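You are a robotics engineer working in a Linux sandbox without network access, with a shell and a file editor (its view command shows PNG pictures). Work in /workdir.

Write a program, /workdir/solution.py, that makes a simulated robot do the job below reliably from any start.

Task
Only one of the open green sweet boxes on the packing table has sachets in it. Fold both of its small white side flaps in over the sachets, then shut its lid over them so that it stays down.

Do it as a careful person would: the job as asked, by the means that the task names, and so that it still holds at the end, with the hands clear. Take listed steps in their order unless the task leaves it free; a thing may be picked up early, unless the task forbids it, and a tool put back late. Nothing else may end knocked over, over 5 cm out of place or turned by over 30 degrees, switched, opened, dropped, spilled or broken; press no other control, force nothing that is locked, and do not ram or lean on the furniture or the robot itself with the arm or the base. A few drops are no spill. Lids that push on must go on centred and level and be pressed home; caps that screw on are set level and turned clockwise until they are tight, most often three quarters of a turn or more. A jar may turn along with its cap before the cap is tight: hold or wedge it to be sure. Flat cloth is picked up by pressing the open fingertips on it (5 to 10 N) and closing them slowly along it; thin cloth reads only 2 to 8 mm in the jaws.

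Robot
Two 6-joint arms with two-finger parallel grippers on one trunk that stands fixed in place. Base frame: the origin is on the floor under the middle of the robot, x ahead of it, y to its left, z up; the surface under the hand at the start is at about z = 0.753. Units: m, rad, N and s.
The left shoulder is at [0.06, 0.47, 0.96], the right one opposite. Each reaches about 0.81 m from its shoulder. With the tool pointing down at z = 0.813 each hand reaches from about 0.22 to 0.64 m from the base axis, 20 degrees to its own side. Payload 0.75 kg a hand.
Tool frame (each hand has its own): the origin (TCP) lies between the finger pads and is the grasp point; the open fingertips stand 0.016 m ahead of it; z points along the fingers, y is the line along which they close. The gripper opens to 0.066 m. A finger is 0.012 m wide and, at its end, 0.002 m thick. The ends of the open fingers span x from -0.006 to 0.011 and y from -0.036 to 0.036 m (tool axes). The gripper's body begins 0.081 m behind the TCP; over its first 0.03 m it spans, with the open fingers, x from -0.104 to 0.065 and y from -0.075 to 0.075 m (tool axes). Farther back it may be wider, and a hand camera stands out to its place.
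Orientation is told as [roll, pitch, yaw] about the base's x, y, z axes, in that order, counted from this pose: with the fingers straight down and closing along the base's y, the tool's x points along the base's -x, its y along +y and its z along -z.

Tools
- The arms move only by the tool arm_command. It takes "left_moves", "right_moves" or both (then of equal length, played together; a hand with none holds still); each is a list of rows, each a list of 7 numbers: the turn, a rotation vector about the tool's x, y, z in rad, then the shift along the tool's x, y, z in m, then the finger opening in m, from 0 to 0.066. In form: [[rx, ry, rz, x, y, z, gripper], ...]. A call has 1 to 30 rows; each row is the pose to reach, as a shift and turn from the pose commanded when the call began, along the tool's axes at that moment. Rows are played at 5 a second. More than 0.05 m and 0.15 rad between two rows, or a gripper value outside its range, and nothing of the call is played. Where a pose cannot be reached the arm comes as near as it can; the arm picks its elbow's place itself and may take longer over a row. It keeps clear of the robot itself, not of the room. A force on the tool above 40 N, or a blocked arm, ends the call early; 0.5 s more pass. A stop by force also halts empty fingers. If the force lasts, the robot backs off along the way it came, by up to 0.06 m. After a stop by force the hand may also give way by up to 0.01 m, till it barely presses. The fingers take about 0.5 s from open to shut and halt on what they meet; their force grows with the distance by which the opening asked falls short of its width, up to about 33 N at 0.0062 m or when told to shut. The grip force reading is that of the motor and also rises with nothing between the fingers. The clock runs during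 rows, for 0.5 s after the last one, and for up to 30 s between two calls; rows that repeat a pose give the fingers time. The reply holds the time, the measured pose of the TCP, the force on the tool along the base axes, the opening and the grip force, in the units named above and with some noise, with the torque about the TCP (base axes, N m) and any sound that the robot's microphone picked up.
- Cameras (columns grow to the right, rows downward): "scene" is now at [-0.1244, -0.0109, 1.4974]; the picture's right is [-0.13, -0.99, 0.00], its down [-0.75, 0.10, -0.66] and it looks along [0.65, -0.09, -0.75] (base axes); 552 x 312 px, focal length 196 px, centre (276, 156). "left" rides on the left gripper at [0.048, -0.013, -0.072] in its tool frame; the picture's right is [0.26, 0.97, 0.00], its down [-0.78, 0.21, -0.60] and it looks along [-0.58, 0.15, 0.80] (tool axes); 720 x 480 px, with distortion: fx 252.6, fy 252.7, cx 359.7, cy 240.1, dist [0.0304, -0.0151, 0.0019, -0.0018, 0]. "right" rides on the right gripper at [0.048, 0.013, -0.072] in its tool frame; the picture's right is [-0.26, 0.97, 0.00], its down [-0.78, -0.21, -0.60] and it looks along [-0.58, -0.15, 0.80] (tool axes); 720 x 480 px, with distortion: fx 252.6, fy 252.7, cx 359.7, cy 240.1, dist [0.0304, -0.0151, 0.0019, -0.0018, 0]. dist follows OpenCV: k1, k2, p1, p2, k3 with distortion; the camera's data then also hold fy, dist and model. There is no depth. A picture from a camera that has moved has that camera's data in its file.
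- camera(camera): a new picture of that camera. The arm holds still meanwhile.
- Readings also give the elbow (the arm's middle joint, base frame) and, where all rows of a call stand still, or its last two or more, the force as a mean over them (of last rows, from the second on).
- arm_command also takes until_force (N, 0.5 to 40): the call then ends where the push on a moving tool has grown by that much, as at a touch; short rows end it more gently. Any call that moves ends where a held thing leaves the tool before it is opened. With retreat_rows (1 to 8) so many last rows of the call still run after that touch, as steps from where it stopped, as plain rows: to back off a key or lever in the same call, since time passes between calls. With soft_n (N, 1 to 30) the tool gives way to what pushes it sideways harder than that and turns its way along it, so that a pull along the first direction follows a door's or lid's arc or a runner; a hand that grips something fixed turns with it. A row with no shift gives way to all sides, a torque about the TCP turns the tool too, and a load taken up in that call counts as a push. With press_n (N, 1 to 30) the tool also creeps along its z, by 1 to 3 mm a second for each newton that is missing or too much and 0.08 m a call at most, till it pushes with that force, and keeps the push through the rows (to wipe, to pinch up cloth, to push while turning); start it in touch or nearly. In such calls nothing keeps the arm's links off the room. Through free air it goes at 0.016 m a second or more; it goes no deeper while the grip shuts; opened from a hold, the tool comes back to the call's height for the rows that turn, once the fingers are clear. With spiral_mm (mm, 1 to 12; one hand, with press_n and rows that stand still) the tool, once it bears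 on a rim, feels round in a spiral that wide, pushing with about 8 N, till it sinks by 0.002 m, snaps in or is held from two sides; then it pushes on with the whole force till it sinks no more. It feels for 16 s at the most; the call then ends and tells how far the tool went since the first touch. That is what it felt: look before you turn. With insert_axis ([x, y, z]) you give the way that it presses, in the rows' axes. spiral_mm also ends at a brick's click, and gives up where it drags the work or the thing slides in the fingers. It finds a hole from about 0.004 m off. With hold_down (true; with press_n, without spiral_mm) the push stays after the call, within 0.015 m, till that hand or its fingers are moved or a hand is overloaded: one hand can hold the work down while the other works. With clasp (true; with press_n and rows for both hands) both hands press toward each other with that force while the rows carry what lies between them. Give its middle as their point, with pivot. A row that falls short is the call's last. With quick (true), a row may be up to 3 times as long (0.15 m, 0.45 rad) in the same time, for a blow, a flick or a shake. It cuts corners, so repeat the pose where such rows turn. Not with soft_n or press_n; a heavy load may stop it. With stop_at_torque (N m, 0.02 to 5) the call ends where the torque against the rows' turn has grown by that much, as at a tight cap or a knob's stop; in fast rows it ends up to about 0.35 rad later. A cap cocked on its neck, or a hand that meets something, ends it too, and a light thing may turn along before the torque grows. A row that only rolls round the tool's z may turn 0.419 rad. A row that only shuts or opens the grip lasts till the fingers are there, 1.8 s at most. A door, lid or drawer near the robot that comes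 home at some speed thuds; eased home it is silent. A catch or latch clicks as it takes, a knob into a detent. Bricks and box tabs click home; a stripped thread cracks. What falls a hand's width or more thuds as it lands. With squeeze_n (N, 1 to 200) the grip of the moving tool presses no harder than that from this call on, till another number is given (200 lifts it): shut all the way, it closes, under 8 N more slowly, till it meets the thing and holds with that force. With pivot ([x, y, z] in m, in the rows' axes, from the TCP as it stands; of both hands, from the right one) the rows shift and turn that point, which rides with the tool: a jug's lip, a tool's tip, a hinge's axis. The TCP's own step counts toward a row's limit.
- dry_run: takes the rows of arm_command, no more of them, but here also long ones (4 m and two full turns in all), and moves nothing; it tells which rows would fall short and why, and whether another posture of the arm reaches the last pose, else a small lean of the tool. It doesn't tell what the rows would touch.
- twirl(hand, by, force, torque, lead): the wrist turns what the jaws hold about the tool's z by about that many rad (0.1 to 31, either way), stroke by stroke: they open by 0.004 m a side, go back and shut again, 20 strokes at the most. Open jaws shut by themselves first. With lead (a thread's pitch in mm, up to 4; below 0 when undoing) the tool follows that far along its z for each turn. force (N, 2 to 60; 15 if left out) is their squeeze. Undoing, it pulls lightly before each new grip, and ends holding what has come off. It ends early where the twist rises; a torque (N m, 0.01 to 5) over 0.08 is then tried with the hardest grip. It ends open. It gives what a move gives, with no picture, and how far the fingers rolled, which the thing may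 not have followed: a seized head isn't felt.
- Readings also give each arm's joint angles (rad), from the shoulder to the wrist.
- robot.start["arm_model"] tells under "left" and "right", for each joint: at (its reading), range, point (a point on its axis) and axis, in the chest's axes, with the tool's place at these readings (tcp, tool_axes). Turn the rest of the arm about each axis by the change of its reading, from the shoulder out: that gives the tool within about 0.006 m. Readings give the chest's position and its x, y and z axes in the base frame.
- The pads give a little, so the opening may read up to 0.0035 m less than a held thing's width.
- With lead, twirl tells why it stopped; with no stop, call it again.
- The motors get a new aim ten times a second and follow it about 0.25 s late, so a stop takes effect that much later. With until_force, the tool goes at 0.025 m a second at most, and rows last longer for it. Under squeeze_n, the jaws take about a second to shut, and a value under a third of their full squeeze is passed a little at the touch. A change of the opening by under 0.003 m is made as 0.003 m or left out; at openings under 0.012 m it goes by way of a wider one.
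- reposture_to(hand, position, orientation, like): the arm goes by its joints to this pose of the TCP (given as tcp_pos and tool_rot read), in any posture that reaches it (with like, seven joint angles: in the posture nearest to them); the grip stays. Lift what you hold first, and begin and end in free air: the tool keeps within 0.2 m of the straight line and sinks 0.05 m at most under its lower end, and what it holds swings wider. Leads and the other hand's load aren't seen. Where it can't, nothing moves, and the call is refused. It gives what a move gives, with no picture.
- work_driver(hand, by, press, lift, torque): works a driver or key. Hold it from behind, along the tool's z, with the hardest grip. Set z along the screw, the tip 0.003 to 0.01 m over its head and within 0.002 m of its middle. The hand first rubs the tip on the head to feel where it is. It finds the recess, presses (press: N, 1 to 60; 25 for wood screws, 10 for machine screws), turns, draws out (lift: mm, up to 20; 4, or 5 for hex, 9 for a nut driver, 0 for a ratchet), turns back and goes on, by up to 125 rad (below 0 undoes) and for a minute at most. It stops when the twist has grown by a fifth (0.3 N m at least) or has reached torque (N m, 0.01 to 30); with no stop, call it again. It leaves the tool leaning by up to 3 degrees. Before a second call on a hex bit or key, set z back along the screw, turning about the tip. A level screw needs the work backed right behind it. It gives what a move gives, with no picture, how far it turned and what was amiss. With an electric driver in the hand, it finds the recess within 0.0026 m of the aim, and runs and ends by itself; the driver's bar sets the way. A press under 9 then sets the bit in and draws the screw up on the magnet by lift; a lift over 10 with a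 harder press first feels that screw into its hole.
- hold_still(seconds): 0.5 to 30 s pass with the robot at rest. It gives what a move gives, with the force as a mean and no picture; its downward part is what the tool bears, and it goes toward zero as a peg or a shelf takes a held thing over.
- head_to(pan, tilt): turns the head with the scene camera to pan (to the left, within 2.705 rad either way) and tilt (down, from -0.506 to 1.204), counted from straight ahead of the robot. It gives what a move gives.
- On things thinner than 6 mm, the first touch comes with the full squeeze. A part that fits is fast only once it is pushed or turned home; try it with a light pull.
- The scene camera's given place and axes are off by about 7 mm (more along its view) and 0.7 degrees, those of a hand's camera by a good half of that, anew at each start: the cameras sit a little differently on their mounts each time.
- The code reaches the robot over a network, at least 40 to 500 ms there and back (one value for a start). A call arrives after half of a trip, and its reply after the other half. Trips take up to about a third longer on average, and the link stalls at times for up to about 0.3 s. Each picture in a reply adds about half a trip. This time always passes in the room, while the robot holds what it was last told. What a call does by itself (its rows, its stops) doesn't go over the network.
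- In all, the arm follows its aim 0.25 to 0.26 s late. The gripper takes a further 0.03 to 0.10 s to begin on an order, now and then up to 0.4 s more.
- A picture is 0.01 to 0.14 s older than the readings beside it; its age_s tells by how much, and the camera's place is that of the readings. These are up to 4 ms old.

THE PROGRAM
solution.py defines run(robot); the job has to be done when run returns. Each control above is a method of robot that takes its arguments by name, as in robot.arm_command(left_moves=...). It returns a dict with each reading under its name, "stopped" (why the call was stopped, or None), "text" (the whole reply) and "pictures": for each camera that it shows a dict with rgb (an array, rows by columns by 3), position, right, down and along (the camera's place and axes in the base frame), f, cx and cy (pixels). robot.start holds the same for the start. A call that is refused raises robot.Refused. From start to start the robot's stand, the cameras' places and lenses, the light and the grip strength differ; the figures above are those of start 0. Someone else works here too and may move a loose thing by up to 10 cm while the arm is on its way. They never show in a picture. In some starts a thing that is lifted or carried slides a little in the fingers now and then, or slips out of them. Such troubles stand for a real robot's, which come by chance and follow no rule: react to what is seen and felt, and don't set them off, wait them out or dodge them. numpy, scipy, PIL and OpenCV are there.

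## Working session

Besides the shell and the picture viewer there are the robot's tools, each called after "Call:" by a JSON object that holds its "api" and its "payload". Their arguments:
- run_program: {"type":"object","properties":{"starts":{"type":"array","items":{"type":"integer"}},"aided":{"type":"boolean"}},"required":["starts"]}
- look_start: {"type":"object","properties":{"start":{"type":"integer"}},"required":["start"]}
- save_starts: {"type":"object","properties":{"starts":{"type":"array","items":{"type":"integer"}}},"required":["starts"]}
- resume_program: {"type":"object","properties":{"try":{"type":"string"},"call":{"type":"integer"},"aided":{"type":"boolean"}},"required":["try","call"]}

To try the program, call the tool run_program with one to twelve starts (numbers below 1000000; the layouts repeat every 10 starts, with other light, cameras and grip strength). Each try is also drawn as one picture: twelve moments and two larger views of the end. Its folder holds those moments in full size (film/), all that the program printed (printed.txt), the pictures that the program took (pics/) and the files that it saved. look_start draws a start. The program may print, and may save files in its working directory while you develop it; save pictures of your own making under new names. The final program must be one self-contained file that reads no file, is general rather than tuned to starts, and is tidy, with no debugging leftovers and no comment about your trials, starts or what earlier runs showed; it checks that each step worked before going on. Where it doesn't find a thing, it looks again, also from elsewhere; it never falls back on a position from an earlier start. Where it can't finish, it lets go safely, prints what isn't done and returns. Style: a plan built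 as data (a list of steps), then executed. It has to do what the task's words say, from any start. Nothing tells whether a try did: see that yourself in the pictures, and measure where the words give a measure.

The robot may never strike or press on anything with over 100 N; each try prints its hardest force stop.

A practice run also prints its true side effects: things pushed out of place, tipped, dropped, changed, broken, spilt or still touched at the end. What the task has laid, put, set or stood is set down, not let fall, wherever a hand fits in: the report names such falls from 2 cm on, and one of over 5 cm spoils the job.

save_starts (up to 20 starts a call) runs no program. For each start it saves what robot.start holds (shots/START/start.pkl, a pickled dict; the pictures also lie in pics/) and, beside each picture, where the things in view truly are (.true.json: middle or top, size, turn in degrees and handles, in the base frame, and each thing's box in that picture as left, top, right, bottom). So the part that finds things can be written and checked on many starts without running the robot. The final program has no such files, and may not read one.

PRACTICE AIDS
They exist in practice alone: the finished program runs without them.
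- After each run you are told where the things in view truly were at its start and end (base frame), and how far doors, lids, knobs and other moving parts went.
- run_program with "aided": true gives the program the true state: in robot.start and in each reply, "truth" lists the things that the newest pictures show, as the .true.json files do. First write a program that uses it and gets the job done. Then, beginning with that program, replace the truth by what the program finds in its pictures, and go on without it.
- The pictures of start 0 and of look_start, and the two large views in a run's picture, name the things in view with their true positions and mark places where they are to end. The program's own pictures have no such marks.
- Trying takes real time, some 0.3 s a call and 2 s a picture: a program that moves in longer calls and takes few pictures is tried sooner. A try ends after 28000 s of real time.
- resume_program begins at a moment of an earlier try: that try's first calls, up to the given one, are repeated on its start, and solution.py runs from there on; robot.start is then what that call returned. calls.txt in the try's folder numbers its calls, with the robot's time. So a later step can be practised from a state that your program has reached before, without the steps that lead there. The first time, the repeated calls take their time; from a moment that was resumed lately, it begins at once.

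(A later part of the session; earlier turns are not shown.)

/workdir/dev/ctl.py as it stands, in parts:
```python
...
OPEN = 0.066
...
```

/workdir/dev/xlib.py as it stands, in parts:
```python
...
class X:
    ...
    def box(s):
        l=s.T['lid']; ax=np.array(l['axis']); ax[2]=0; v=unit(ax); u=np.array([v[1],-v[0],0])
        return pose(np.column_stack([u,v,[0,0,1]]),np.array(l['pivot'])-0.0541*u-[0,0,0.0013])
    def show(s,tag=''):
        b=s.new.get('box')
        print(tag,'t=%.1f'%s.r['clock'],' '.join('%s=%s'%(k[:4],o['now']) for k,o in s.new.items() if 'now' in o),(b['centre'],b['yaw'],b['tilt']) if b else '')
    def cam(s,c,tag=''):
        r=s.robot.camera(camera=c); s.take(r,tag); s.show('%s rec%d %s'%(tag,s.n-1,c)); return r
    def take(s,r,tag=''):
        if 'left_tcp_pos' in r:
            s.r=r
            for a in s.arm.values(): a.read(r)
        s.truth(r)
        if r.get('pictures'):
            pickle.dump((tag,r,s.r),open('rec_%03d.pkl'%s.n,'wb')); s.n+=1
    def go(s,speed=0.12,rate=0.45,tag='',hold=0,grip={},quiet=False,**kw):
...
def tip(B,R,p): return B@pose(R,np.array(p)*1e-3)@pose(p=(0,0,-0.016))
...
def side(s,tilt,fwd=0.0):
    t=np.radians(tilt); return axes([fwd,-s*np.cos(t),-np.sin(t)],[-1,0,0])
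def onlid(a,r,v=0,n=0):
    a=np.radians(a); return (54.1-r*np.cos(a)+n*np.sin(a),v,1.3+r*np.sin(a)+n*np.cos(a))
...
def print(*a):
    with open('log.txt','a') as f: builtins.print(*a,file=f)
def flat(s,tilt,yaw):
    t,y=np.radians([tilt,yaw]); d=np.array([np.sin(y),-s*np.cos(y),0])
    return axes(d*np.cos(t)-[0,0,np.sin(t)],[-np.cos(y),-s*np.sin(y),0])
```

```bash
cd /workdir; cat dev/xlib.py
```

```text
import pickle
np.set_printoptions(precision=4, suppress=True, linewidth=160)
class X:
    def __init__(s,robot):
        s.robot=robot; s.r=robot.start
        if 'arm_model' not in s.r: s.r['arm_model']=ARM_MODEL
        s.arm={h:Arm(h,s.r) for h in HANDS}
        s.T={}; s.n=0; s.truth(s.r)
        for h,a in s.arm.items():
            T=a.forward(a.q+(a.lead[1]+a.lead[-1])/2)[0]
            r=robot.reposture_to(hand=h,position=list(map(float,T[:3,3])),orientation=list(map(float,Rot.from_matrix(T[:3,:3]@TOOL_DOWN).as_euler('xyz'))),like=list(s.r[h+'_joint angles']))
            a.aim=T; a.q_aim=a.inverse(T,a.q); s.take(r)
    def truth(s,r):
        t=r.get('truth') or []
        new={}
        for o in t:
            n=o['name']
            if n.startswith('left packed box '): new[n[16:]]=o
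        for o in t:
            if o['name']=='packed sweet box':
                ref=new.get('lid') or s.T.get('lid')
                if ref and np.linalg.norm(np.array(o['centre'])-ref['pivot'])<0.09: new['box']=o
        s.T.update(new); s.new=new
    def box(s):
        l=s.T['lid']; ax=np.array(l['axis']); ax[2]=0; v=unit(ax); u=np.array([v[1],-v[0],0])
        return pose(np.column_stack([u,v,[0,0,1]]),np.array(l['pivot'])-0.0541*u-[0,0,0.0013])
    def show(s,tag=''):
        b=s.new.get('box')
        print(tag,'t=%.1f'%s.r['clock'],' '.join('%s=%s'%(k[:4],o['now']) for k,o in s.new.items() if 'now' in o),(b['centre'],b['yaw'],b['tilt']) if b else '')
    def cam(s,c,tag=''):
        r=s.robot.camera(camera=c); s.take(r,tag); s.show('%s rec%d %s'%(tag,s.n-1,c)); return r
    def take(s,r,tag=''):
        if 'left_tcp_pos' in r:
            s.r=r
            for a in s.arm.values(): a.read(r)
        s.truth(r)
        if r.get('pictures'):
            pickle.dump((tag,r,s.r),open('rec_%03d.pkl'%s.n,'wb')); s.n+=1
    def go(s,speed=0.12,rate=0.45,tag='',hold=0,grip={},quiet=False,**kw):
        way={h:kw.pop(h) for h in HANDS if h in kw}
        rows={}; dirs={}; goal={}
        for h,pts in way.items():
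            a=s.arm[h]
            if not isinstance(pts,list): pts=[pts]
            a.grip=grip.get(h,a.grip)
            A=a.tcp; q=a.q; lead=a.q_aim-a.q; out=[]; run=np.zeros(6)
            for Bp in pts:
                d,ang=gap(A,Bp); n=max(1,int(np.ceil(max(d/speed,ang/rate)/ROW_TIME)))
                for i in range(1,n+1):
                    q2=a.inverse(blend(A,Bp,i/n),q); dq=q2-q
                    run=np.where(run*dq>0,run+dq,dq)
                    new=np.where(run>3e-4,a.lead[1],np.where(run<-3e-4,a.lead[-1],lead))
                    if i==1 and np.abs(new-lead).max()>0.012: out.append(q+new*.85+lead*.15)
                    lead=new; q=q2; out.append(q+lead)
                A=Bp
            rows[h]=out; dirs[h]=run; goal[h]=A
        N=max(len(v) for v in rows.values())+hold
        for h in rows: rows[h]+= [rows[h][-1]]*(N-len(rows[h]))
        for i in range(0,N,30):
            args={}
            for h in rows:
                a=s.arm[h]; rel=[inv(a.aim)@a.forward(q)[0] for q in rows[h][i:i+30]]
                args[h+'_moves']=[list(map(float,np.r_[rotvec(T[:3,:3]),T[:3,3],a.grip])) for T in rel]
            r=s.robot.arm_command(**args,**{k:v for k,v in kw.items() if k!='learn'}); s.take(r,tag)
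            for h in rows:
                a=s.arm[h]; a.q_aim=rows[h][i:i+30][-1]; a.aim=a.forward(a.q_aim)[0]
            if r['stopped']:
                print('STOPPED',r['stopped'])
                break
        for h in rows:
            a=s.arm[h]
            if kw.get('learn',True) and not r['stopped']:
                for j in range(6):
                    if abs(dirs[h][j])>0.01:
                        L=a.lead[int(np.sign(dirs[h][j]))]; L[j]+=(0.6 if j<3 else 0.3)*np.clip(a.q_aim[j]-a.q[j]-L[j],-.01,.01)
            if not quiet: print('  ',tag,h[0],'t=%.1f'%r['clock'],'err',((a.tcp-goal[h])[:3,3]*1e3).round(1),np.degrees(rotvec(a.tcp[:3,:3]@goal[h][:3,:3].T)).round(1),'F',r[h+'_contact_force'],'q5=%.2f'%a.q[4],[l for l in r['text'].split('\n') if 'sound' in l or 'heard' in l or 'short' in l] or '')
        return r
def tip(B,R,p): return B@pose(R,np.array(p)*1e-3)@pose(p=(0,0,-0.016))
ARM_MODEL= {'left': {'at': [0.90268, 0.27716, 0.0, 1.3069, -0.00017, 1.57359, 0.90076], 'range': [[-3.05433, 3.05433], [-1.81514, 1.22173], [0.0, 0.0], [0.03491, 3.10669], [-3.05433, 3.05433], [-1.8326, 2.19911], [-3.05433, 3.05433]], 'point': [[0.06, 0.47, -0.0481], [0.06, 0.47, 0.0], [0.06, 0.47, 0.0], [0.1463, 0.3606, 0.2723], [0.2702, 0.2036, 0.2696], [0.3322, 0.1252, 0.2683], [0.3312, 0.1265, 0.1635]], 'axis': [[0.0, 0.0, -1.0], [0.7849, 0.6196, 0.0], [0.0, 0.0, 0.0], [0.7849, 0.6196, 0.0], [-0.6195, 0.7849, 0.0133], [0.7849, 0.6196, 0.0002], [0.0099, -0.0127, 0.9999]], 'slides': [False, False, False, False, False, False, False], 'tcp': [0.3303, 0.1277, 0.0685], 'tool_axes': [[-1.0, 0.001, 0.0091], [0.0011, 0.9999, 0.0127], [-0.0091, 0.0127, -0.9999]]}, 'right': {'at': [0.87616, 0.14678, 0.0, 1.22435, 0.0, 1.78338, 0.87389], 'range': [[-3.05433, 3.05433], [-1.81514, 1.22173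], [0.0, 0.0], [0.03491, 3.10669], [-3.05433, 3.05433], [-1.8326, 2.19911], [-3.05433, 3.05433]], 'point': [[0.06, -0.47, -0.048], [0.06, -0.47, 0.0], [0.06, -0.47, 0.0], [0.1258, -0.391, 0.2881], [0.2513, -0.2404, 0.3278], [0.314, -0.1652, 0.3476], [0.3132, -0.1662, 0.2429]], 'axis': [[0.0, 0.0, 1.0], [-0.7682, 0.6402, 0.0], [0.0, 0.0, 0.0], [-0.7682, 0.6402, 0.0], [0.6274, 0.753, 0.1984], [-0.7682, 0.6402, 0.0], [-0.0082, -0.0098, -0.9999]], 'slides': [False, False, False, False, False, False, False], 'tcp': [0.3125, -0.1671, 0.1479], 'tool_axes': [[-1.0, -0.0014, 0.0074], [-0.0015, 1.0, -0.0098], [-0.0074, -0.0098, -0.9999]]}}
def side(s,tilt,fwd=0.0):
    t=np.radians(tilt); return axes([fwd,-s*np.cos(t),-np.sin(t)],[-1,0,0])
def onlid(a,r,v=0,n=0):
    a=np.radians(a); return (54.1-r*np.cos(a)+n*np.sin(a),v,1.3+r*np.sin(a)+n*np.cos(a))
def front(p):
    t=np.radians(p); return axes([np.cos(t),0,-np.sin(t)],[-1,0,0])
def corner(B,R,p): return B@pose(R,np.array(p)*1e-3)@pose(p=(0.002,0,-0.016))
import builtins
def print(*a):
    with open('log.txt','a') as f: builtins.print(*a,file=f)
def flat(s,tilt,yaw):
    t,y=np.radians([tilt,yaw]); d=np.array([np.sin(y),-s*np.cos(y),0])
    return axes(d*np.cos(t)-[0,0,np.sin(t)],[-np.cos(y),-s*np.sin(y),0])
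```

```bash
cd /workdir; cat dev/vis.py; cat dev/dbg.py; cat dev/t1.py
```

```text
from scipy.optimize import least_squares

MM = 1e-3
# The carton in its own frame, in mm: u runs to the lid's hinge, v to the left, w up from the rim's middle.
HALF_DEPTH, HALF_WIDTH, HEIGHT = 54.1, 72.5, 65.5
HINGE = np.array([54.1, 0.0, 1.3])
LID, TAB, FLAP = 105.4, 20.0, 26.0
FLAP_FRONT, FLAP_BACK = -46.0, 51.6
TABLE, BROWN, GREEN, WHITE, SACHET = range(5)
# Tints against the table top, as log(G/R) and log(B/G).
TINTS = np.array([[0, 0], [-0.05, -0.04], [0.08, -0.045], [-0.015, 0.01], [0.08, -0.1]])
# Outline of a finger in the tool frame, in mm, with y counted outward from the jaw's face.
FINGER_OUTLINE = np.array([[-16.9, 4.05, -34], [-0.4, 0, 16], [9.85, 0, 16], [15.9, 12.9, -14]])
FINGER_PARTS = (
    np.array([[-0.4, 0, 16], [9.9, 0, 16], [-17, 3, -35], [-17, 23, -35], [20.5, 3, -35], [20.5, 23, -35]]),
    np.array([[x, y, z] for x, z in ((-17, -35), (21, -35), (29, -45), (29, -58), (-24, -58)) for y in (3, 28)]),
)


def lid_point(angle, radius, v=0.0, out=0.0):
    """Point of the carton frame, in mm, at that distance from the hinge of a lid that is open by angle degrees."""
    c, s = np.cos(np.radians(angle)), np.sin(np.radians(angle))
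    return HINGE + [out * s - radius * c, v, radius * s + out * c]


def carton_corners(angles):
    """Corners in m for the angles (lid, tab, left flap, right flap) in degrees; all are 0 on a shut carton."""
    lid, tab = angles[:2]
    top = [[-HALF_DEPTH, HALF_WIDTH, 0], [-HALF_DEPTH, -HALF_WIDTH, 0], [HALF_DEPTH, -HALF_WIDTH, 0], [HALF_DEPTH, HALF_WIDTH, 0]]
    corners = top + [[u, v, -HEIGHT] for u, v, _ in top]
    reach, drop = LID + TAB * np.sin(np.radians(tab)), -TAB * np.cos(np.radians(tab))
    for radius, out in ((LID, 0), (reach, drop)):
        corners += [lid_point(lid, radius, side * HALF_WIDTH, out) for side in (1, -1)]
    for side, angle in zip((1, -1), np.radians(angles[2:])):
        for length in (0, FLAP):
            corners += [[u, side * (HALF_WIDTH - length * np.cos(angle)), length * np.sin(angle)] for u in (FLAP_FRONT, FLAP_BACK)]
    corners += [[2 + 30 * a, 46 * b, -41] for a, b in ((-1, 1), (-1, -1), (1, -1), (1, 1))]
    return np.array(corners, float) * MM


# Faces as corner numbers, anticlockwise from outside, with the outer colour; they are brown inside.
FACES = (((0, 4, 5, 1), GREEN), ((1, 5, 6, 2), GREEN), ((2, 6, 7, 3), GREEN), ((3, 7, 4, 0), GREEN), ((4, 7, 6, 5), GREEN),
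         ((8, 9, 2, 3), GREEN), ((10, 11, 9, 8), WHITE), ((12, 14, 15, 13), WHITE), ((16, 17, 19, 18), WHITE),
         ((20, 21, 22, 23), SACHET))
# Edges as corner numbers and the stretch between them that is straight.
EDGES = tuple((a, b, 0.04, 0.96) for a, b in (
    (0, 1), (4, 5), (5, 6), (6, 7), (7, 4), (0, 4), (1, 5), (2, 6), (3, 7), (3, 8), (2, 9), (8, 9), (2, 3),
    (12, 13), (14, 15), (12, 14), (13, 15), (16, 17), (18, 19), (16, 18), (17, 19))) + ((10, 11, 0.1, 0.9),)


def cast(corners, eye, targets):
    """For the rays from eye to targets: the colour met first, its face, and the share of the way at which it is met."""
    rays = targets - eye
    colour, face, share = np.full(len(rays), TABLE), np.full(len(rays), -1), np.full(len(rays), np.inf)
    for number, (quad, outer) in enumerate(FACES):
        origin = corners[quad[0]]
        a, b = corners[quad[1]] - origin, corners[quad[3]] - origin
        normal = np.cross(a, b)
        slope = rays @ normal
        t = (origin - eye) @ normal / np.where(slope == 0, 1e-12, slope)
        hit = eye - origin + t[:, None] * rays
        met = (np.abs(hit @ a / (a @ a) - 0.5) <= 0.5) & (np.abs(hit @ b / (b @ b) - 0.5) <= 0.5) & (t > 0) & (t < share)
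        colour[met], face[met], share[met] = np.where(slope[met] < 0, outer, BROWN), number, t[met]
    return colour, face, share


def sample(image, uv):
    flat = uv.reshape(-1, uv.shape[-2], 2).astype(np.float32)
    values = cv2.remap(image, flat, None, cv2.INTER_LINEAR, borderMode=cv2.BORDER_CONSTANT)
    return values.reshape(uv.shape[:-1] + image.shape[2:])


class View:
    """One picture with its lens and the place where the readings put its camera."""

    def __init__(self, picture):
        self.rgb = np.asarray(picture["rgb"], np.float32)
        self.focal = np.array([picture["f"], picture.get("fy", picture["f"])])
        self.centre = np.array([picture["cx"], picture["cy"]])
        self.dist = np.asarray(picture.get("dist", np.zeros(5)))
        R = np.column_stack([picture["right"], picture["down"], picture["along"]])
        self.pose = pose(Rot.from_matrix(R).as_matrix(), picture["position"])
        red, green, blue = np.moveaxis(np.log(cv2.GaussianBlur(self.rgb, (0, 0), 0.7) + 12), 2, 0)
        self.grey = cv2.GaussianBlur(self.rgb.mean(2), (0, 0), 0.6)
        self.tint = np.dstack([green - red, blue - green])
        self.free = np.zeros(self.grey.shape, np.float32)
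        self.free[2:-2, 2:-2] = 1

    def project(self, points):
        """Pixels of points that are given in the camera's frame."""
        xy = np.clip(points[..., :2] / np.maximum(points[..., 2:], 1e-3), -30, 30)
        x, y = xy[..., 0], xy[..., 1]
        k1, k2, p1, p2 = self.dist[:4]
        r2 = x * x + y * y
        near = np.minimum(r2, 3.2)
        skew = np.stack([2 * p1 * x * y + p2 * (r2 + 2 * x * x), p1 * (r2 + 2 * y * y) + 2 * p2 * x * y], -1)
        return (xy * (1 + k1 * near + k2 * near ** 2)[..., None] + skew) * self.focal + self.centre

    def outline(self, parts, margin):
        """Mask of convex parts that are given in the camera's frame."""
        mask = np.zeros(self.grey.shape, np.uint8)
        for part in parts:
            part = part[part[:, 2] > 0.004]
            if len(part) > 2:
                cv2.fillConvexPoly(mask, cv2.convexHull(np.round(self.project(part)).astype(np.int32)), 1)
        return cv2.dilate(mask, np.ones((2 * margin + 1,) * 2, np.uint8))

    def classify(self, table_points):
        """Scores each pixel for each of the carton's colours, with the tint of the table as neutral."""
        uv = self.project(table_points)
        usable = (sample(self.free, uv) > 0.99) & (sample(self.grey, uv) > 60)
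        tints = sample(self.tint, uv)[usable] if usable.sum() > 20 else self.tint[self.grey > np.median(self.grey)][::50]
        neutral = np.median(tints, 0)
        for _ in range(5):
            weight = np.exp(-((tints - neutral) ** 2).sum(1) / (2 * 0.02 ** 2)) + 1e-9
            neutral = weight @ tints / weight.sum()
        tint = cv2.GaussianBlur(self.tint, (0, 0), 0.8) - neutral
        spreads = (0.016, 0.024, 0.035, 0.018)
        like = [np.exp(-((tint - mean) ** 2).sum(2) / (2 * s * s)) for mean, s in zip(TINTS, spreads)]
        vivid = np.clip(np.linalg.norm(tint, axis=2) / 0.06 - 1.5, 0, 1)
        like[GREEN] = np.maximum(like[GREEN], vivid * np.where(tint[..., 0] > 0, 0.6, 0.3))
        like = np.dstack(like + [vivid]) + 0.08
        trust = self.free * np.clip(self.grey / 40 - 0.6, 0, 1)
        self.scores = (np.log(like / like.mean(2, keepdims=True)) * trust[..., None]).astype(np.float32)


def finger_parts(width):
    return [part * MM * [1, side, 1] + [0, side * width / 2, 0] for part in FINGER_PARTS for side in (1, -1)]


def nudge(x):
    """Small motion from a shift in mm and a turn in degrees."""
    return pose(turn(np.radians(x[3:6])), np.asarray(x[:3]) * MM)


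def calibrate_mount(views, nominal, width):
    """Finds the hand camera's true place in the tool frame from the outline of the open fingers."""
    points, ahead = [], []
    for side in (-1, 1):
        outline = FINGER_OUTLINE * MM * [1, side, 1] + [0, side * width / 2, 0]
        for a, b, count, skip in zip(outline, outline[1:], (20, 6, 14), (0.05, 0.25, 0.08)):
            along = a + np.linspace(skip, 1 - skip, count)[:, None] * (b - a)
            points.append(along)
            ahead.append(along + side * 1e-4 * unit(b - a))
    points, ahead = np.vstack(points), np.vstack(ahead)
    lens, grey = views[0], np.mean([view.grey for view in views], 0)

    def mount(x):
        return pose(turn(np.radians(x[3:])) @ nominal[:3, :3], nominal[:3, 3] + x[:3] * MM)

    def pixels(x, where=points):
        return lens.project(apply(inv(mount(x)), where))

    tangent = pixels(np.zeros(6), ahead) - pixels(np.zeros(6))
    normal = tangent[:, ::-1] * [1, -1] / np.linalg.norm(tangent, axis=1)[:, None]
    black = np.median(sample(grey, pixels(np.zeros(6)) - 15 * normal))
    shade = np.clip(grey, black + 8, black + 35)

    def contrast(x):
        across = sample(shade, pixels(x)[:, None] + np.array([-10, -5, 5, 10])[:, None] * normal[:, None])
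        return (across @ [-1, -1, 1, 1]).sum()

    x = max((np.array([a, b, c, 0, 0, 0.0]) for a in range(-12, 13) for b in range(-10, 11) for c in (-7, 0, 7)), key=contrast)
    for reach in (12, 7, 4):
        spots = pixels(x)[:, None] + np.arange(-reach, reach + 0.1, 0.25)[:, None] * normal[:, None]
        inside, before, after = (sample(grey, spots + k * normal[:, None]) for k in (-3, -0.7, 0.7))
        step = (after - before) * (inside < black + 25) / (inside + 20)
        found, seen = spots[np.arange(len(spots)), step.argmax(1)], step.max(1) > 0.1
        fit = least_squares(lambda x: np.r_[((pixels(x) - found) * normal).sum(1) * seen / 0.5, x[:3] / 4, x[3:] / 0.5], x, loss="soft_l1")
        x = fit.x
    return mount(x), np.mean(seen & (np.abs(fit.fun[:-6]) < 2))


def surface_points(angles, eye):
    """Points spread over what eye sees of the carton and of the table at its foot, with colours and weights."""
    corners = carton_corners(angles)
    points = []
    for quad, _ in FACES:
        origin = corners[quad[0]]
        a, b = corners[quad[1]] - origin, corners[quad[3]] - origin
        na, nb = (max(3, round(np.linalg.norm(side) / 0.014)) for side in (a, b))
        facing = abs(unit(np.cross(a, b)) @ unit(origin + (a + b) / 2 - eye))
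        area = np.linalg.norm(np.cross(a, b)) / (na * nb)
        points += [np.r_[origin + a * (i + 0.5) / na + b * (j + 0.5) / nb, area * facing] for i in range(na) for j in range(nb)]
    for a, b in ((4, 5), (5, 6), (7, 4)):
        points += [np.r_[(corners[a] + s * (corners[b] - corners[a])) * [1.17, 1.13, 1], 1.5e-4] for s in np.linspace(0, 1, 10)]
    points = np.array(points)
    colour, _, share = cast(corners, eye, points[:, :3])
    seen = share > 0.995
    return points[seen, :3], colour[seen], points[seen, 3] / points[seen, 3].sum()


def colour_match(view, poses, surface):
    """How well the colours fit for each of the carton poses, which are given in the camera's frame."""
    points, colour, weight = surface
    uv = view.project(np.einsum("nij,pj->npi", poses[:, :3, :3], points) + poses[:, None, :3, 3])
    col, row = np.moveaxis(np.clip(np.round(uv).astype(int), 0, np.array(view.grey.shape[::-1]) - 1), 2, 0)
    return view.scores[row, col, colour] @ weight


class EdgeScan:
    """Looks across the carton's visible edges, piece by piece, for the steps in colour that belong there."""

    def __init__(self, view, carton, angles, reach):
        corners, eye = carton_corners(angles), inv(carton)[:3, 3]
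        ends = view.project(apply(carton, corners))
        pieces = []
        for number, (a, b, first, last) in enumerate(EDGES):
            count = int(np.clip(np.linalg.norm(ends[a] - ends[b]) / 9, 1, 14))
            span = (last - first) / count
            pieces += [(number, a, b, first + span * (i + 0.5), span) for i in range(count)]
        number, a, b, t, span = (np.array(column) for column in zip(*pieces))
        along = corners[b] - corners[a]
        middle = corners[a] + t[:, None] * along
        depth = np.linalg.norm(middle - eye, axis=1)
        aside = np.cross(along, middle - eye)
        aside *= (2 * depth / view.focal[0] / np.linalg.norm(aside, axis=1))[:, None]
        (colour_a, face_a, _), (colour_b, face_b, _) = (cast(corners, eye, middle + k * aside) for k in (-1, 1))
        line = view.project(apply(carton, middle[:, None] + (span[:, None] * np.linspace(-0.43, 0.43, 7))[..., None] * along[:, None]))
        normal = (line[:, -1] - line[:, 0])[:, ::-1] * [1, -1]
        normal *= np.sign(((view.project(apply(carton, middle + aside)) - line[:, 3]) * normal).sum(1))[:, None]
        normal /= np.linalg.norm(normal, axis=1)[:, None] + 1e-9
        keep = (cast(corners, eye, middle)[2] > 1 - 0.003 / depth) & (face_a != face_b) & (sample(view.free, line).min(1) > 0.99)
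        keep &= (colour_a != BROWN) | (colour_b != BROWN)
        self.edge, self.a, self.b, self.t = number[keep], a[keep], b[keep], t[keep, None]
        self.view, self.uv, self.normal = view, line[keep, 3], normal[keep]
        self.offsets = np.arange(-reach, reach + 0.1, 0.25)
        self.peaks = np.zeros((keep.sum(), len(self.offsets)))
        if not keep.any():
            return
        wide = np.arange(-reach - 3, reach + 3.1, 0.25)
        spots = line[keep][:, None] + wide[None, :, None, None] * self.normal[:, None, None]
        grey, tint = sample(view.grey, spots), sample(view.tint, spots).mean(2)
        expected = TINTS[colour_b[keep]] - TINTS[colour_a[keep]]
        size = np.linalg.norm(expected, axis=1)
        tint = (tint * (expected / np.maximum(size, 0.04)[:, None])[:, None]).sum(2)

        def step(profile, k):
            return profile[:, 12 + k:len(wide) - 12 + k] - profile[:, 12 - k:len(wide) - 12 - k]

        level = grey.mean((1, 2))[:, None] + 20
        sharp = np.abs(np.median(step(grey, 3), 2)) / level + 2 * np.maximum(step(tint, 4), 0) * np.minimum(level / 120, 1)
        agrees = 0.65 + 0.35 * np.tanh(step(tint, 10) / 0.025)
        top = (sharp >= np.roll(sharp, 1, 1)) & (sharp > np.roll(sharp, -1, 1))
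        top[:, [0, -1]] = False
        top &= sample(view.free, spots).min(2)[:, 12:-12] > 0.99
        self.peaks = top * agrees * sharp ** 2 / (sharp ** 2 + 0.05 ** 2)

    def shifts(self, carton, angles):
        corners = carton_corners(angles)
        middle = corners[self.a] + self.t * (corners[self.b] - corners[self.a])
        return ((self.view.project(apply(carton, middle)) - self.uv) * self.normal).sum(1)

    def nearest(self, shifts, spread):
        """For each piece, the best step near the given shift and its strength."""
        pull = self.peaks * np.exp(-(self.offsets - shifts[:, None]) ** 2 / (2 * spread ** 2))
        return self.offsets[pull.argmax(1)], pull.max(1)


def fit_edges(views, model, x, spread, schedule=(6, 4, 2.5, 1.5, 1.0)):
    """Adjusts x, whose expected size is spread, till model(x) = (carton in each camera, angles) lies on the edges."""
    x = np.array(x, float)
    for width in schedule:
        cartons, angles = model(x)
        scans = [EdgeScan(view, carton, angles, np.ceil(2.5 * width + 1)) for view, carton in zip(views, cartons)]

        def shifts(x):
            cartons, angles = model(x)
            return [scan.shifts(carton, angles) for scan, carton in zip(scans, cartons)]

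        J = np.column_stack([np.concatenate(shifts(x + 0.01 * d)) for d in np.eye(len(x))]) / 0.01
        for _ in range(4):
            now = shifts(x)
            found, weight = np.hstack([scan.nearest(s, width) for scan, s in zip(scans, now)])
            weighted = J.T * weight / (0.6 * width) ** 2
            information = weighted @ J + np.diag(1.0 / np.square(spread))
            x += np.linalg.solve(information, weighted @ (found - np.concatenate(now)) - x / np.square(spread))
    support = [scan.nearest(s, 1.0)[1] for scan, s in zip(scans, shifts(x))]
    return x, information, support, scans
import pickle,glob,sys
exec(open('/workdir/dev/ctl.py').read());exec(open('/workdir/dev/vis.py').read())
np.set_printoptions(precision=1,suppress=True,linewidth=200)
def tcp(rd,h): return pose(Rot.from_euler('xyz',rd[h+'_tool_rot']).as_matrix()@TOOL_DOWN,rd[h+'_tcp_pos'])
def true_state(t,last=None):
    P={o['name'][16:]:o for o in t if o['name'].startswith('left packed box ')}
    if last: P={**last,**P}
    l=P['lid'];ax=np.array(l['axis']);ax[2]=0;v=unit(ax);u=np.array([v[1],-v[0],0])
    c=[np.array(l['pivot'])-0.0541*u-[0,0,0.0013]]
    for k,s in(('left dust flap',1),('right dust flap',-1)):
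        if k in P:
            cc=np.array(P[k]['pivot'])-s*.0723*v
            if np.linalg.norm(cc-c[0])<.002:c.append(cc)
    g=lambda k,d:P[k]['now'] if k in P else d
    return pose(np.column_stack([u,v,[0,0,1]]),np.mean(c,0)),np.array([l['now'],g('tuck flap',62)-10,g('left dust flap',0),g('right dust flap',0)]),P
def mounts(s):
    d=pickle.load(open(f'/workdir/shots/{s}/start.pkl','rb'));out={}
    for h in HANDS:
        v=View(d['pictures'][h]);nom=inv(tcp(d,h))@v.pose;m,q=calibrate_mount([v],nom,d[h+'_grip_width']);out[h]=(m,inv(nom)@m)
    return out
def draw(view,scan,sup,carton,ang,k=1,im=None):
    im=cv2.resize(view.rgb[:,:,::-1].astype(np.uint8),None,fx=k,fy=k,interpolation=cv2.INTER_CUBIC)
    c,_=cv2.findContours(cv2.resize(view.free,None,fx=k,fy=k).astype(np.uint8),cv2.RETR_LIST,cv2.CHAIN_APPROX_NONE);cv2.drawContours(im,c,-1,(120,60,0),1)
    uv=scan.uv+scan.shifts(carton,ang)[:,None]*scan.normal
    for p,s in zip(uv,sup): cv2.circle(im,tuple(np.round(((p+.5)*k-.5)*8).astype(int)),12,(0,255,0) if s>.4 else (0,255,255) if s>.2 else (0,0,255),-1,cv2.LINE_AA,3)
    return im
def grid(ims,cols,fn='/workdir/v.png'):
    ims=list(ims)
    while len(ims)%cols: ims.append(ims[0]*0)
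    cv2.imwrite(fn,np.vstack([np.hstack(ims[i:i+cols]) for i in range(0,len(ims),cols)]))
from dbg import *
import time
M=mounts(int(sys.argv[1]));ims=[]
for spec in sys.argv[2:]:
  run,ns=spec.split(':');last=None
  for n in ns.split(','):
    tag,r,rd=pickle.load(open(glob.glob(f'/workdir/runs/{run}*')[0]+'/rec_%03d.pkl'%int(n),'rb'))
    h=list(r['pictures'])[0];v=View(r['pictures'][h]);B,ang,last=true_state(r['truth'],last)
    m,fix=M[h];T=v.pose@fix@inv(m)
    v.free*=1-v.outline([apply(inv(m),p) for p in finger_parts(rd[h+'_grip_width'])],3)
    def model(x):
        N=nudge(x);Tt=pose(N[:3,:3]@T[:3,:3],T[:3,3]+N[:3,3]);return [inv(Tt@m)@B],ang
    C0=model(np.zeros(6))[0][0]
    v.classify(apply(C0,[[a,b,-.0655] for a in np.linspace(-.15,.12,25) for b in np.linspace(-.25,.25,30)]))
    S=surface_points(ang,inv(C0)[:3,3])
    rng=np.random.default_rng(0);x=np.zeros(6);sp=np.array([4,4,4,3,3,3.])
    for k in(1,.5,.25):
        X=x+rng.normal(size=(500,6))*sp*k;X[0]=x;sc=colour_match(v,np.array([model(y)[0][0] for y in X]),S)-.004*((X/sp)**2).sum(1);x=X[sc.argmax()]
    x0=x;x,info,sup,scans=fit_edges([v],model,x,sp*2)
    C=model(x)[0][0]
    print(run,n,h,'err',x,'sd',np.sqrt(np.diag(np.linalg.inv(info))),'sup %.2f n=%d'%(sup[0].mean(),len(sup[0])),'A',apply(inv(C)@inv(m),[-.0004,0,.016])*1e3,ang[:2])
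    ims.append(draw(v,scans[0],sup[0],C,ang)[:330,40:680])
grid(ims[:9],3)
```

```bash
cd /workdir; cat dev/e4.py dev/e7.py dev/kin.py dev/mont.py; python3 -c "
import pickle
d=pickle.load(open('shots/0/start.pkl','rb'));print(list(d.keys()));print(d['text'][:1500])"; cat shots/0/pics/000_scene.true.json | head -c 3000; nproc
```

```text
def side(s,tilt,fwd=0.0):
    t=np.radians(tilt); return axes([fwd,-s*np.cos(t),-np.sin(t)],[-1,0,0])
def run(robot):
    x=X(robot); x.show('start')
    B=x.box()
    RL=side(1,55,.15); RR=side(-1,55,.15)
    both=lambda u,v,w:dict(left=tip(B,RL,(u,v,w)),right=tip(B,RR,(u,-v,w)))
    x.go(**both(-5,140,130),grip={'left':0,'right':0},tag='hover')
    x.cam('left');x.cam('right')
    x.go(**both(-5,90,70),tag='hover')
    x.go(**both(-5,72,30),tag='near')
    x.cam('left');x.cam('right')
    x.go(**both(-5,66,14),tag='f1',speed=0.03); x.cam('left')
    x.go(**both(-5,55,5),tag='f2',speed=0.03); x.cam('right')
    x.go(**both(-5,53,-1),tag='f3',speed=0.03,learn=False); x.cam('left')
    x.go(**both(-5,53,-5),tag='f4',speed=0.03,learn=False); x.cam('right')
    x.go(**both(-5,80,50),tag='up')
    RR=side(-1,35,0.1);RL=side(1,30,0.0)
    x.go(left=[tip(B,RL,(0,120,150)),tip(B,RL,(38,10,150))],right=tip(B,RR,(10,-150,110)),tag='over'); x.cam('right')
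    for u,w in((38,128),(38,120),(37,114),(35,108),(32,102),(28,96)):
        x.go(left=tip(B,RL,(u,10,w)),speed=0.03,tag=str(w)); x.cam('right')
    x.go(left=tip(B,RL,(30,10,130)),speed=0.03,tag='up'); x.cam('right')
    x.take(robot.hold_still(seconds=5)); x.cam('right')
def run(robot):
    x=X(robot); x.cam('right')
    B=x.box()
    RP=flat(1,32,45); RR=side(-1,30,-0.05)
    x.go(left=[tip(B,side(1,55,.15),(-20,130,100)),tip(B,RP,(-20,100,140)),tip(B,RP,(41,0,135))],right=[tip(B,RR,(-10,-150,90))],tag='over')
    x.cam('left'); x.cam('right')
    for w in (118,112,106):
        x.go(left=tip(B,RP,(41,0,w)),speed=0.03,tag=str(w),learn=False); x.cam('right')
    prev=83
    for a in (75,65,55,45,35,25,15,10,6,3,1):
        x.go(left=[tip(B,RP,onlid(b,103)) for b in np.linspace(prev,a,3)[1:]],speed=0.03,tag=str(a),learn=False); x.cam('right'); prev=a
        if a in (45,15,1): x.cam('left')
    x.go(left=tip(B,RP,(-65,0,12)),speed=0.03,tag='off'); x.cam('left')
import numpy as np,pickle
from scipy.spatial.transform import Rotation as Rot
from scipy.optimize import least_squares
M=pickle.load(open('/workdir/shots/0/start.pkl','rb'))['arm_model']
def fk(h,q):
    m=M[h];R=np.eye(3);t=np.zeros(3)
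    for i in range(7):
        a=np.array(m['axis'][i]);p=np.array(m['point'][i])
        Ri=Rot.from_rotvec(a*(q[i]-m['at'][i])).as_matrix()
        t=t+R@(p-Ri@p);R=R@Ri
    return R@np.array(m['tool_axes']).T,R@np.array(m['tcp'])+t+[0,0,.96]
def ik(h,R,p,q0=None):
    m=M[h];idx=[0,1,3,4,5,6];rg=np.array(m['range'])[idx]
    q0=np.array(m['at'] if q0 is None else q0)
    def f(x):
        q=np.zeros(7);q[idx]=x;Rr,pr=fk(h,q)
        return np.r_[pr-p,0.2*Rot.from_matrix(Rr@R.T).as_rotvec()]
    r=least_squares(f,np.clip(q0[idx],rg[:,0]+1e-4,rg[:,1]-1e-4),bounds=(rg[:,0],rg[:,1]))
    q=np.zeros(7);q[idx]=r.x
    return q,np.linalg.norm(r.fun)
import sys,cv2,numpy as np,glob,os
# usage: mont.py rundir cols scale names...
d=sys.argv[1];cols=int(sys.argv[2]);sc=float(sys.argv[3])
d=glob.glob(f'/workdir/runs/{d}*')[0]
fs=[]
for n in sys.argv[4:]: fs+=sorted(glob.glob(f'{d}/pics/{n}*.png'))
ims=[]
for f in fs:
    im=cv2.imread(f)
    if 'scene' in f: im=im[96:226,178:373]
    im=cv2.resize(im,(int(720*sc),int(480*sc)),interpolation=cv2.INTER_CUBIC if im.shape[1]<720*sc else cv2.INTER_AREA)
    cv2.putText(im,os.path.basename(f)[:-4],(4,im.shape[0]-6),0,0.5,(0,255,255),1);ims.append(im)
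while len(ims)%cols: ims.append(ims[0]*0)
cv2.imwrite('/workdir/v.png',np.vstack([np.hstack(ims[i:i+cols]) for i in range(0,len(ims),cols)]))
['stopped', 'text', 'clock', 'left_tcp_pos', 'left_tool_rot', 'left_contact_force', 'left_wrist_torque', 'left_grip_width', 'left_gripper_force', 'left_joint angles', 'left_elbow', 'right_tcp_pos', 'right_tool_rot', 'right_contact_force', 'right_wrist_torque', 'right_grip_width', 'right_gripper_force', 'right_joint angles', 'right_elbow', 'chest position', 'chest axes', 'head pan, tilt', 'pictures', 'arm_model']
clock: 0.0
left_tcp_pos: [0.3301, 0.1277, 1.0285]
left_tool_rot: [0.012, 0.009, -0.002]
left_contact_force: [0.1, 0.2, 1.1]
left_wrist_torque: [-0.02, -0.02, -0.01]
left_grip_width: 0.0659
left_gripper_force: 0.1
left_joint angles: [0.902, 0.278, 0.0, 1.307, 0.0, 1.574, 0.901]
left_elbow: [0.1458, 0.361, 1.2319]
right_tcp_pos: [0.3127, -0.1672, 1.108]
right_tool_rot: [-0.01, 0.007, 0.002]
right_contact_force: [0.9, 0.4, 1.1]
right_wrist_torque: [0.05, -0.03, -0.01]
right_grip_width: 0.0659
right_gripper_force: 0.0
right_joint angles: [0.876, 0.147, 0.0, 1.223, 0.0, 1.784, 0.874]
right_elbow: [0.126, -0.391, 1.248]
chest position: [-0.0001, 0.0001, 0.96]
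chest axes: [[1.0, 0.0, 0.0], [0.0, 1.0, 0.0], [0.0, 0.0, 1.0]]
head pan, tilt: [-0.131, 0.853]
{"time_s": 0.0, "things": [{"name": "left packed box left dust flap", "centre": [0.396, 0.047, 0.83], "handles": [[0.392, 0.043, 0.839]], "moves": "turns", "axis": [-0.95, 0.3, 0.0], "pivot": [0.396, 0.054, 0.819], "now": 60.0, "shut_open": [0.0, 150.0]}, {"name": "left packed box right dust flap", "centre": [0.357, -0.078, 0.83], "handles": [[0.356, -0.073, 0.839]], "moves": "turns", "axis": [0.95, -0.3, 0.0], "pivot": [0.353, -0.084, 0.819], "now": 60.0, "shut_open": [0.0, 150.0], "box": [271, 166, 278, 187]}, {"name": "left packed box lid", "centre": [0.424, -0.03, 0.873], "handles": [[0.422, -0.03, 0.925]], "moves": "turns", "axis": [0.3, 0.95, 0.0], "pivot": [0.426, -0.031, 0.82], "now": 88.0, "shut_open": [0.0, 115.0], "box": [244, 148, 279, 168]}, {"name": "left packed box tuck flap", "centre": [0.416, -0.028, 0.933], "handles": [[0.412, -0.026, 0.938]], "moves": "turns", "axis": [0.3, 0.95, 0.0], "pivot": [0.422, -0.03, 0.925], "now": 62.1, "shut_open": [10.0, 80.0]}, {"name": "packed sweet box", "centre": [0.374, -0.015, 0.786], "size": [0.145, 0.108, 0.065], "yaw": -107.0, "tilt": 0, "foot_top_z": [0.753, 0.819], "box": [240, 164, 279, 197]}, {"name": "sweet sachet", "centre": [0.376, -0.015, 0.776], "size": [0.062, 0.096, 0.006], "yaw": -17.0, "tilt": 0, "foot_top_z": [0.773, 0.778], "box": [248, 174, 272, 188]}, {"name": "right packed box left dust flap", "centre": [0.396, -0.171, 0.818], "handles": [[0.396, -0.183, 0.819]], "moves": "turns", "axis": [-0.96, -0.28, 0.0], "pivot": [0.389, -0.16, 0.819], "now": -0.0, "shut_open": [0.0, 150.0]}, {"name": "sweet sachet", "centre": [0.376, -0.015, 0.77], "size": [0.062, 0.096, 0.006], "yaw": -17.0, "tilt": 0, "foot_top_z":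 [0.767, 0.773]}, {"name": "sweet sachet", "centre": [0.377, -0.005, 0.764], "size": [0.062, 0.096, 0.006], "yaw": -17.0, "tilt": 0, "foot_top_z": [0.761, 0.767]}, {"name": "sweet sachet", "centre": [0.377, 0.005, 0.758], "size": [0.062, 0.096, 0.006], "yaw": -17.0, "tilt": 0, "foot_top_z": [0.755, 0.761]}, {"name": "right packed box lid", "centre": [0.41, -0.229, 0.82], "handles": [[0.361, -0.244, 0.82]], "moves": "turns", "axis": [-0.28, 0.96, 0.0], "pivot": [0.462, -0.214, 0.82], "now": -0.0, "shut_open": [0.0, 115.0], "box": [288, 151, 327, 178]}, {"name": "right packed box tuck flap", "centre": [0.361, -0.244, 0.81], "handles": [[0.36, -0.244, 0.803]], "moves": "turns", "axis": [-0.28, 0.96, 0.0], "pivot": [0.361, -0.244, 0.82], "now": 10.0, "shut_open": [10.0, 80.0]}, {"name": "tuck flap", "centre": [0.457, 0.293, 0.754], "moves": "turns", "axis": [1.0, -0.08, 0.0], "pivot": [0.527, 0.297, 0.753], "now": -0.3, "shut_open": [0.0, 90.0]}, {"name": "tuck flap", "centre": [0.458, 0.297, 0.755], "moves": "turns", "axis": [0.99, -0.1, 0.0], "pivot": [0.529, 0.3, 0.754], "now": -0.3, "shut_open": [0.0, 90.0], "box": [186, 165, 197, 189]}, {"name": "packed sweet box", "centre": [0.41, -0.229, 0.786], "size": [0.145, 0.108, 0.065], "yaw": -74.0, "tilt": 0, "foot_top_z": [0.72
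```

View /workdir/start0/pics/000_scene.png

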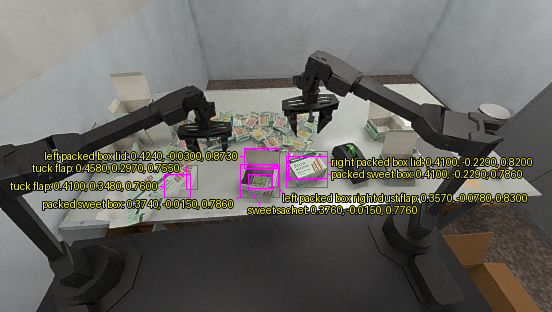

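```bash
cd /workdir/dev; cat > e8.py <<'E'
def run(robot):
    x=X(robot); x.show('start')
    B=x.box()
    RL=side(1,55,.15); RR=side(-1,55,.15)
    both=lambda u,v,w:dict(left=tip(B,RL,(u,v,w)),right=tip(B,RR,(u,-v,w)))
    O={'left':OPEN,'right':OPEN};C={'left':0,'right':0}
    x.go(**both(-20,150,140),grip=O,tag='hover')
    x.cam('left');x.cam('right');x.cam('scene');B=x.box()
    x.go(**both(-5,95,60),tag='hover')
    x.cam('left');x.cam('right');B=x.box()
    x.go(**both(-5,80,45),tag='near',grip=C,hold=2)
    x.cam('left');x.cam('right');B=x.box()
    x.go(**both(-5,72,30),tag='near')
    x.go(**both(-5,66,14),tag='f1',speed=0.03)
    x.go(**both(-5,55,5),tag='f2',speed=0.03)
    x.go(**both(-5,53,-2),tag='f3',speed=0.03,learn=False)
    x.go(**both(-5,80,50),tag='up')
    x.go(**both(-15,110,80),grip=O,tag='up',hold=2)
    x.cam('left');x.cam('right');x.cam('scene');B=x.box()
    RP=flat(1,35,35); RO=side(-1,35,0.1)
    x.go(left=[tip(B,RL,(-30,140,120)),tip(B,RP,(-20,120,170)),tip(B,RP,(10,50,165))],right=[tip(B,RO,(-20,-150,90))],tag='over')
    x.cam('left'); x.cam('right');B=x.box()
    RP=side(1,40,0)
    x.go(left=[tip(B,RP,(80,20,160)),tip(B,RP,onlid(105,92))],grip=C,tag='behind')
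    prev=105
    for a in (45,20,0):
        x.go(left=[tip(B,RP,onlid(b,92)) for b in np.linspace(prev,a,5)[1:]],speed=0.05,tag=str(a),learn=False); x.cam('right'); x.cam('left'); prev=a
    x.go(left=tip(B,RP,(-30,20,60)),tag='off')
    x.go(**both(-40,110,80),grip=O,tag='up',hold=2)
    x.take(robot.hold_still(seconds=10))
    x.cam('left');x.cam('right');x.cam('scene')
E
cat ctl.py xlib.py e8.py > ../solution.py
```

```text
(no output)
```

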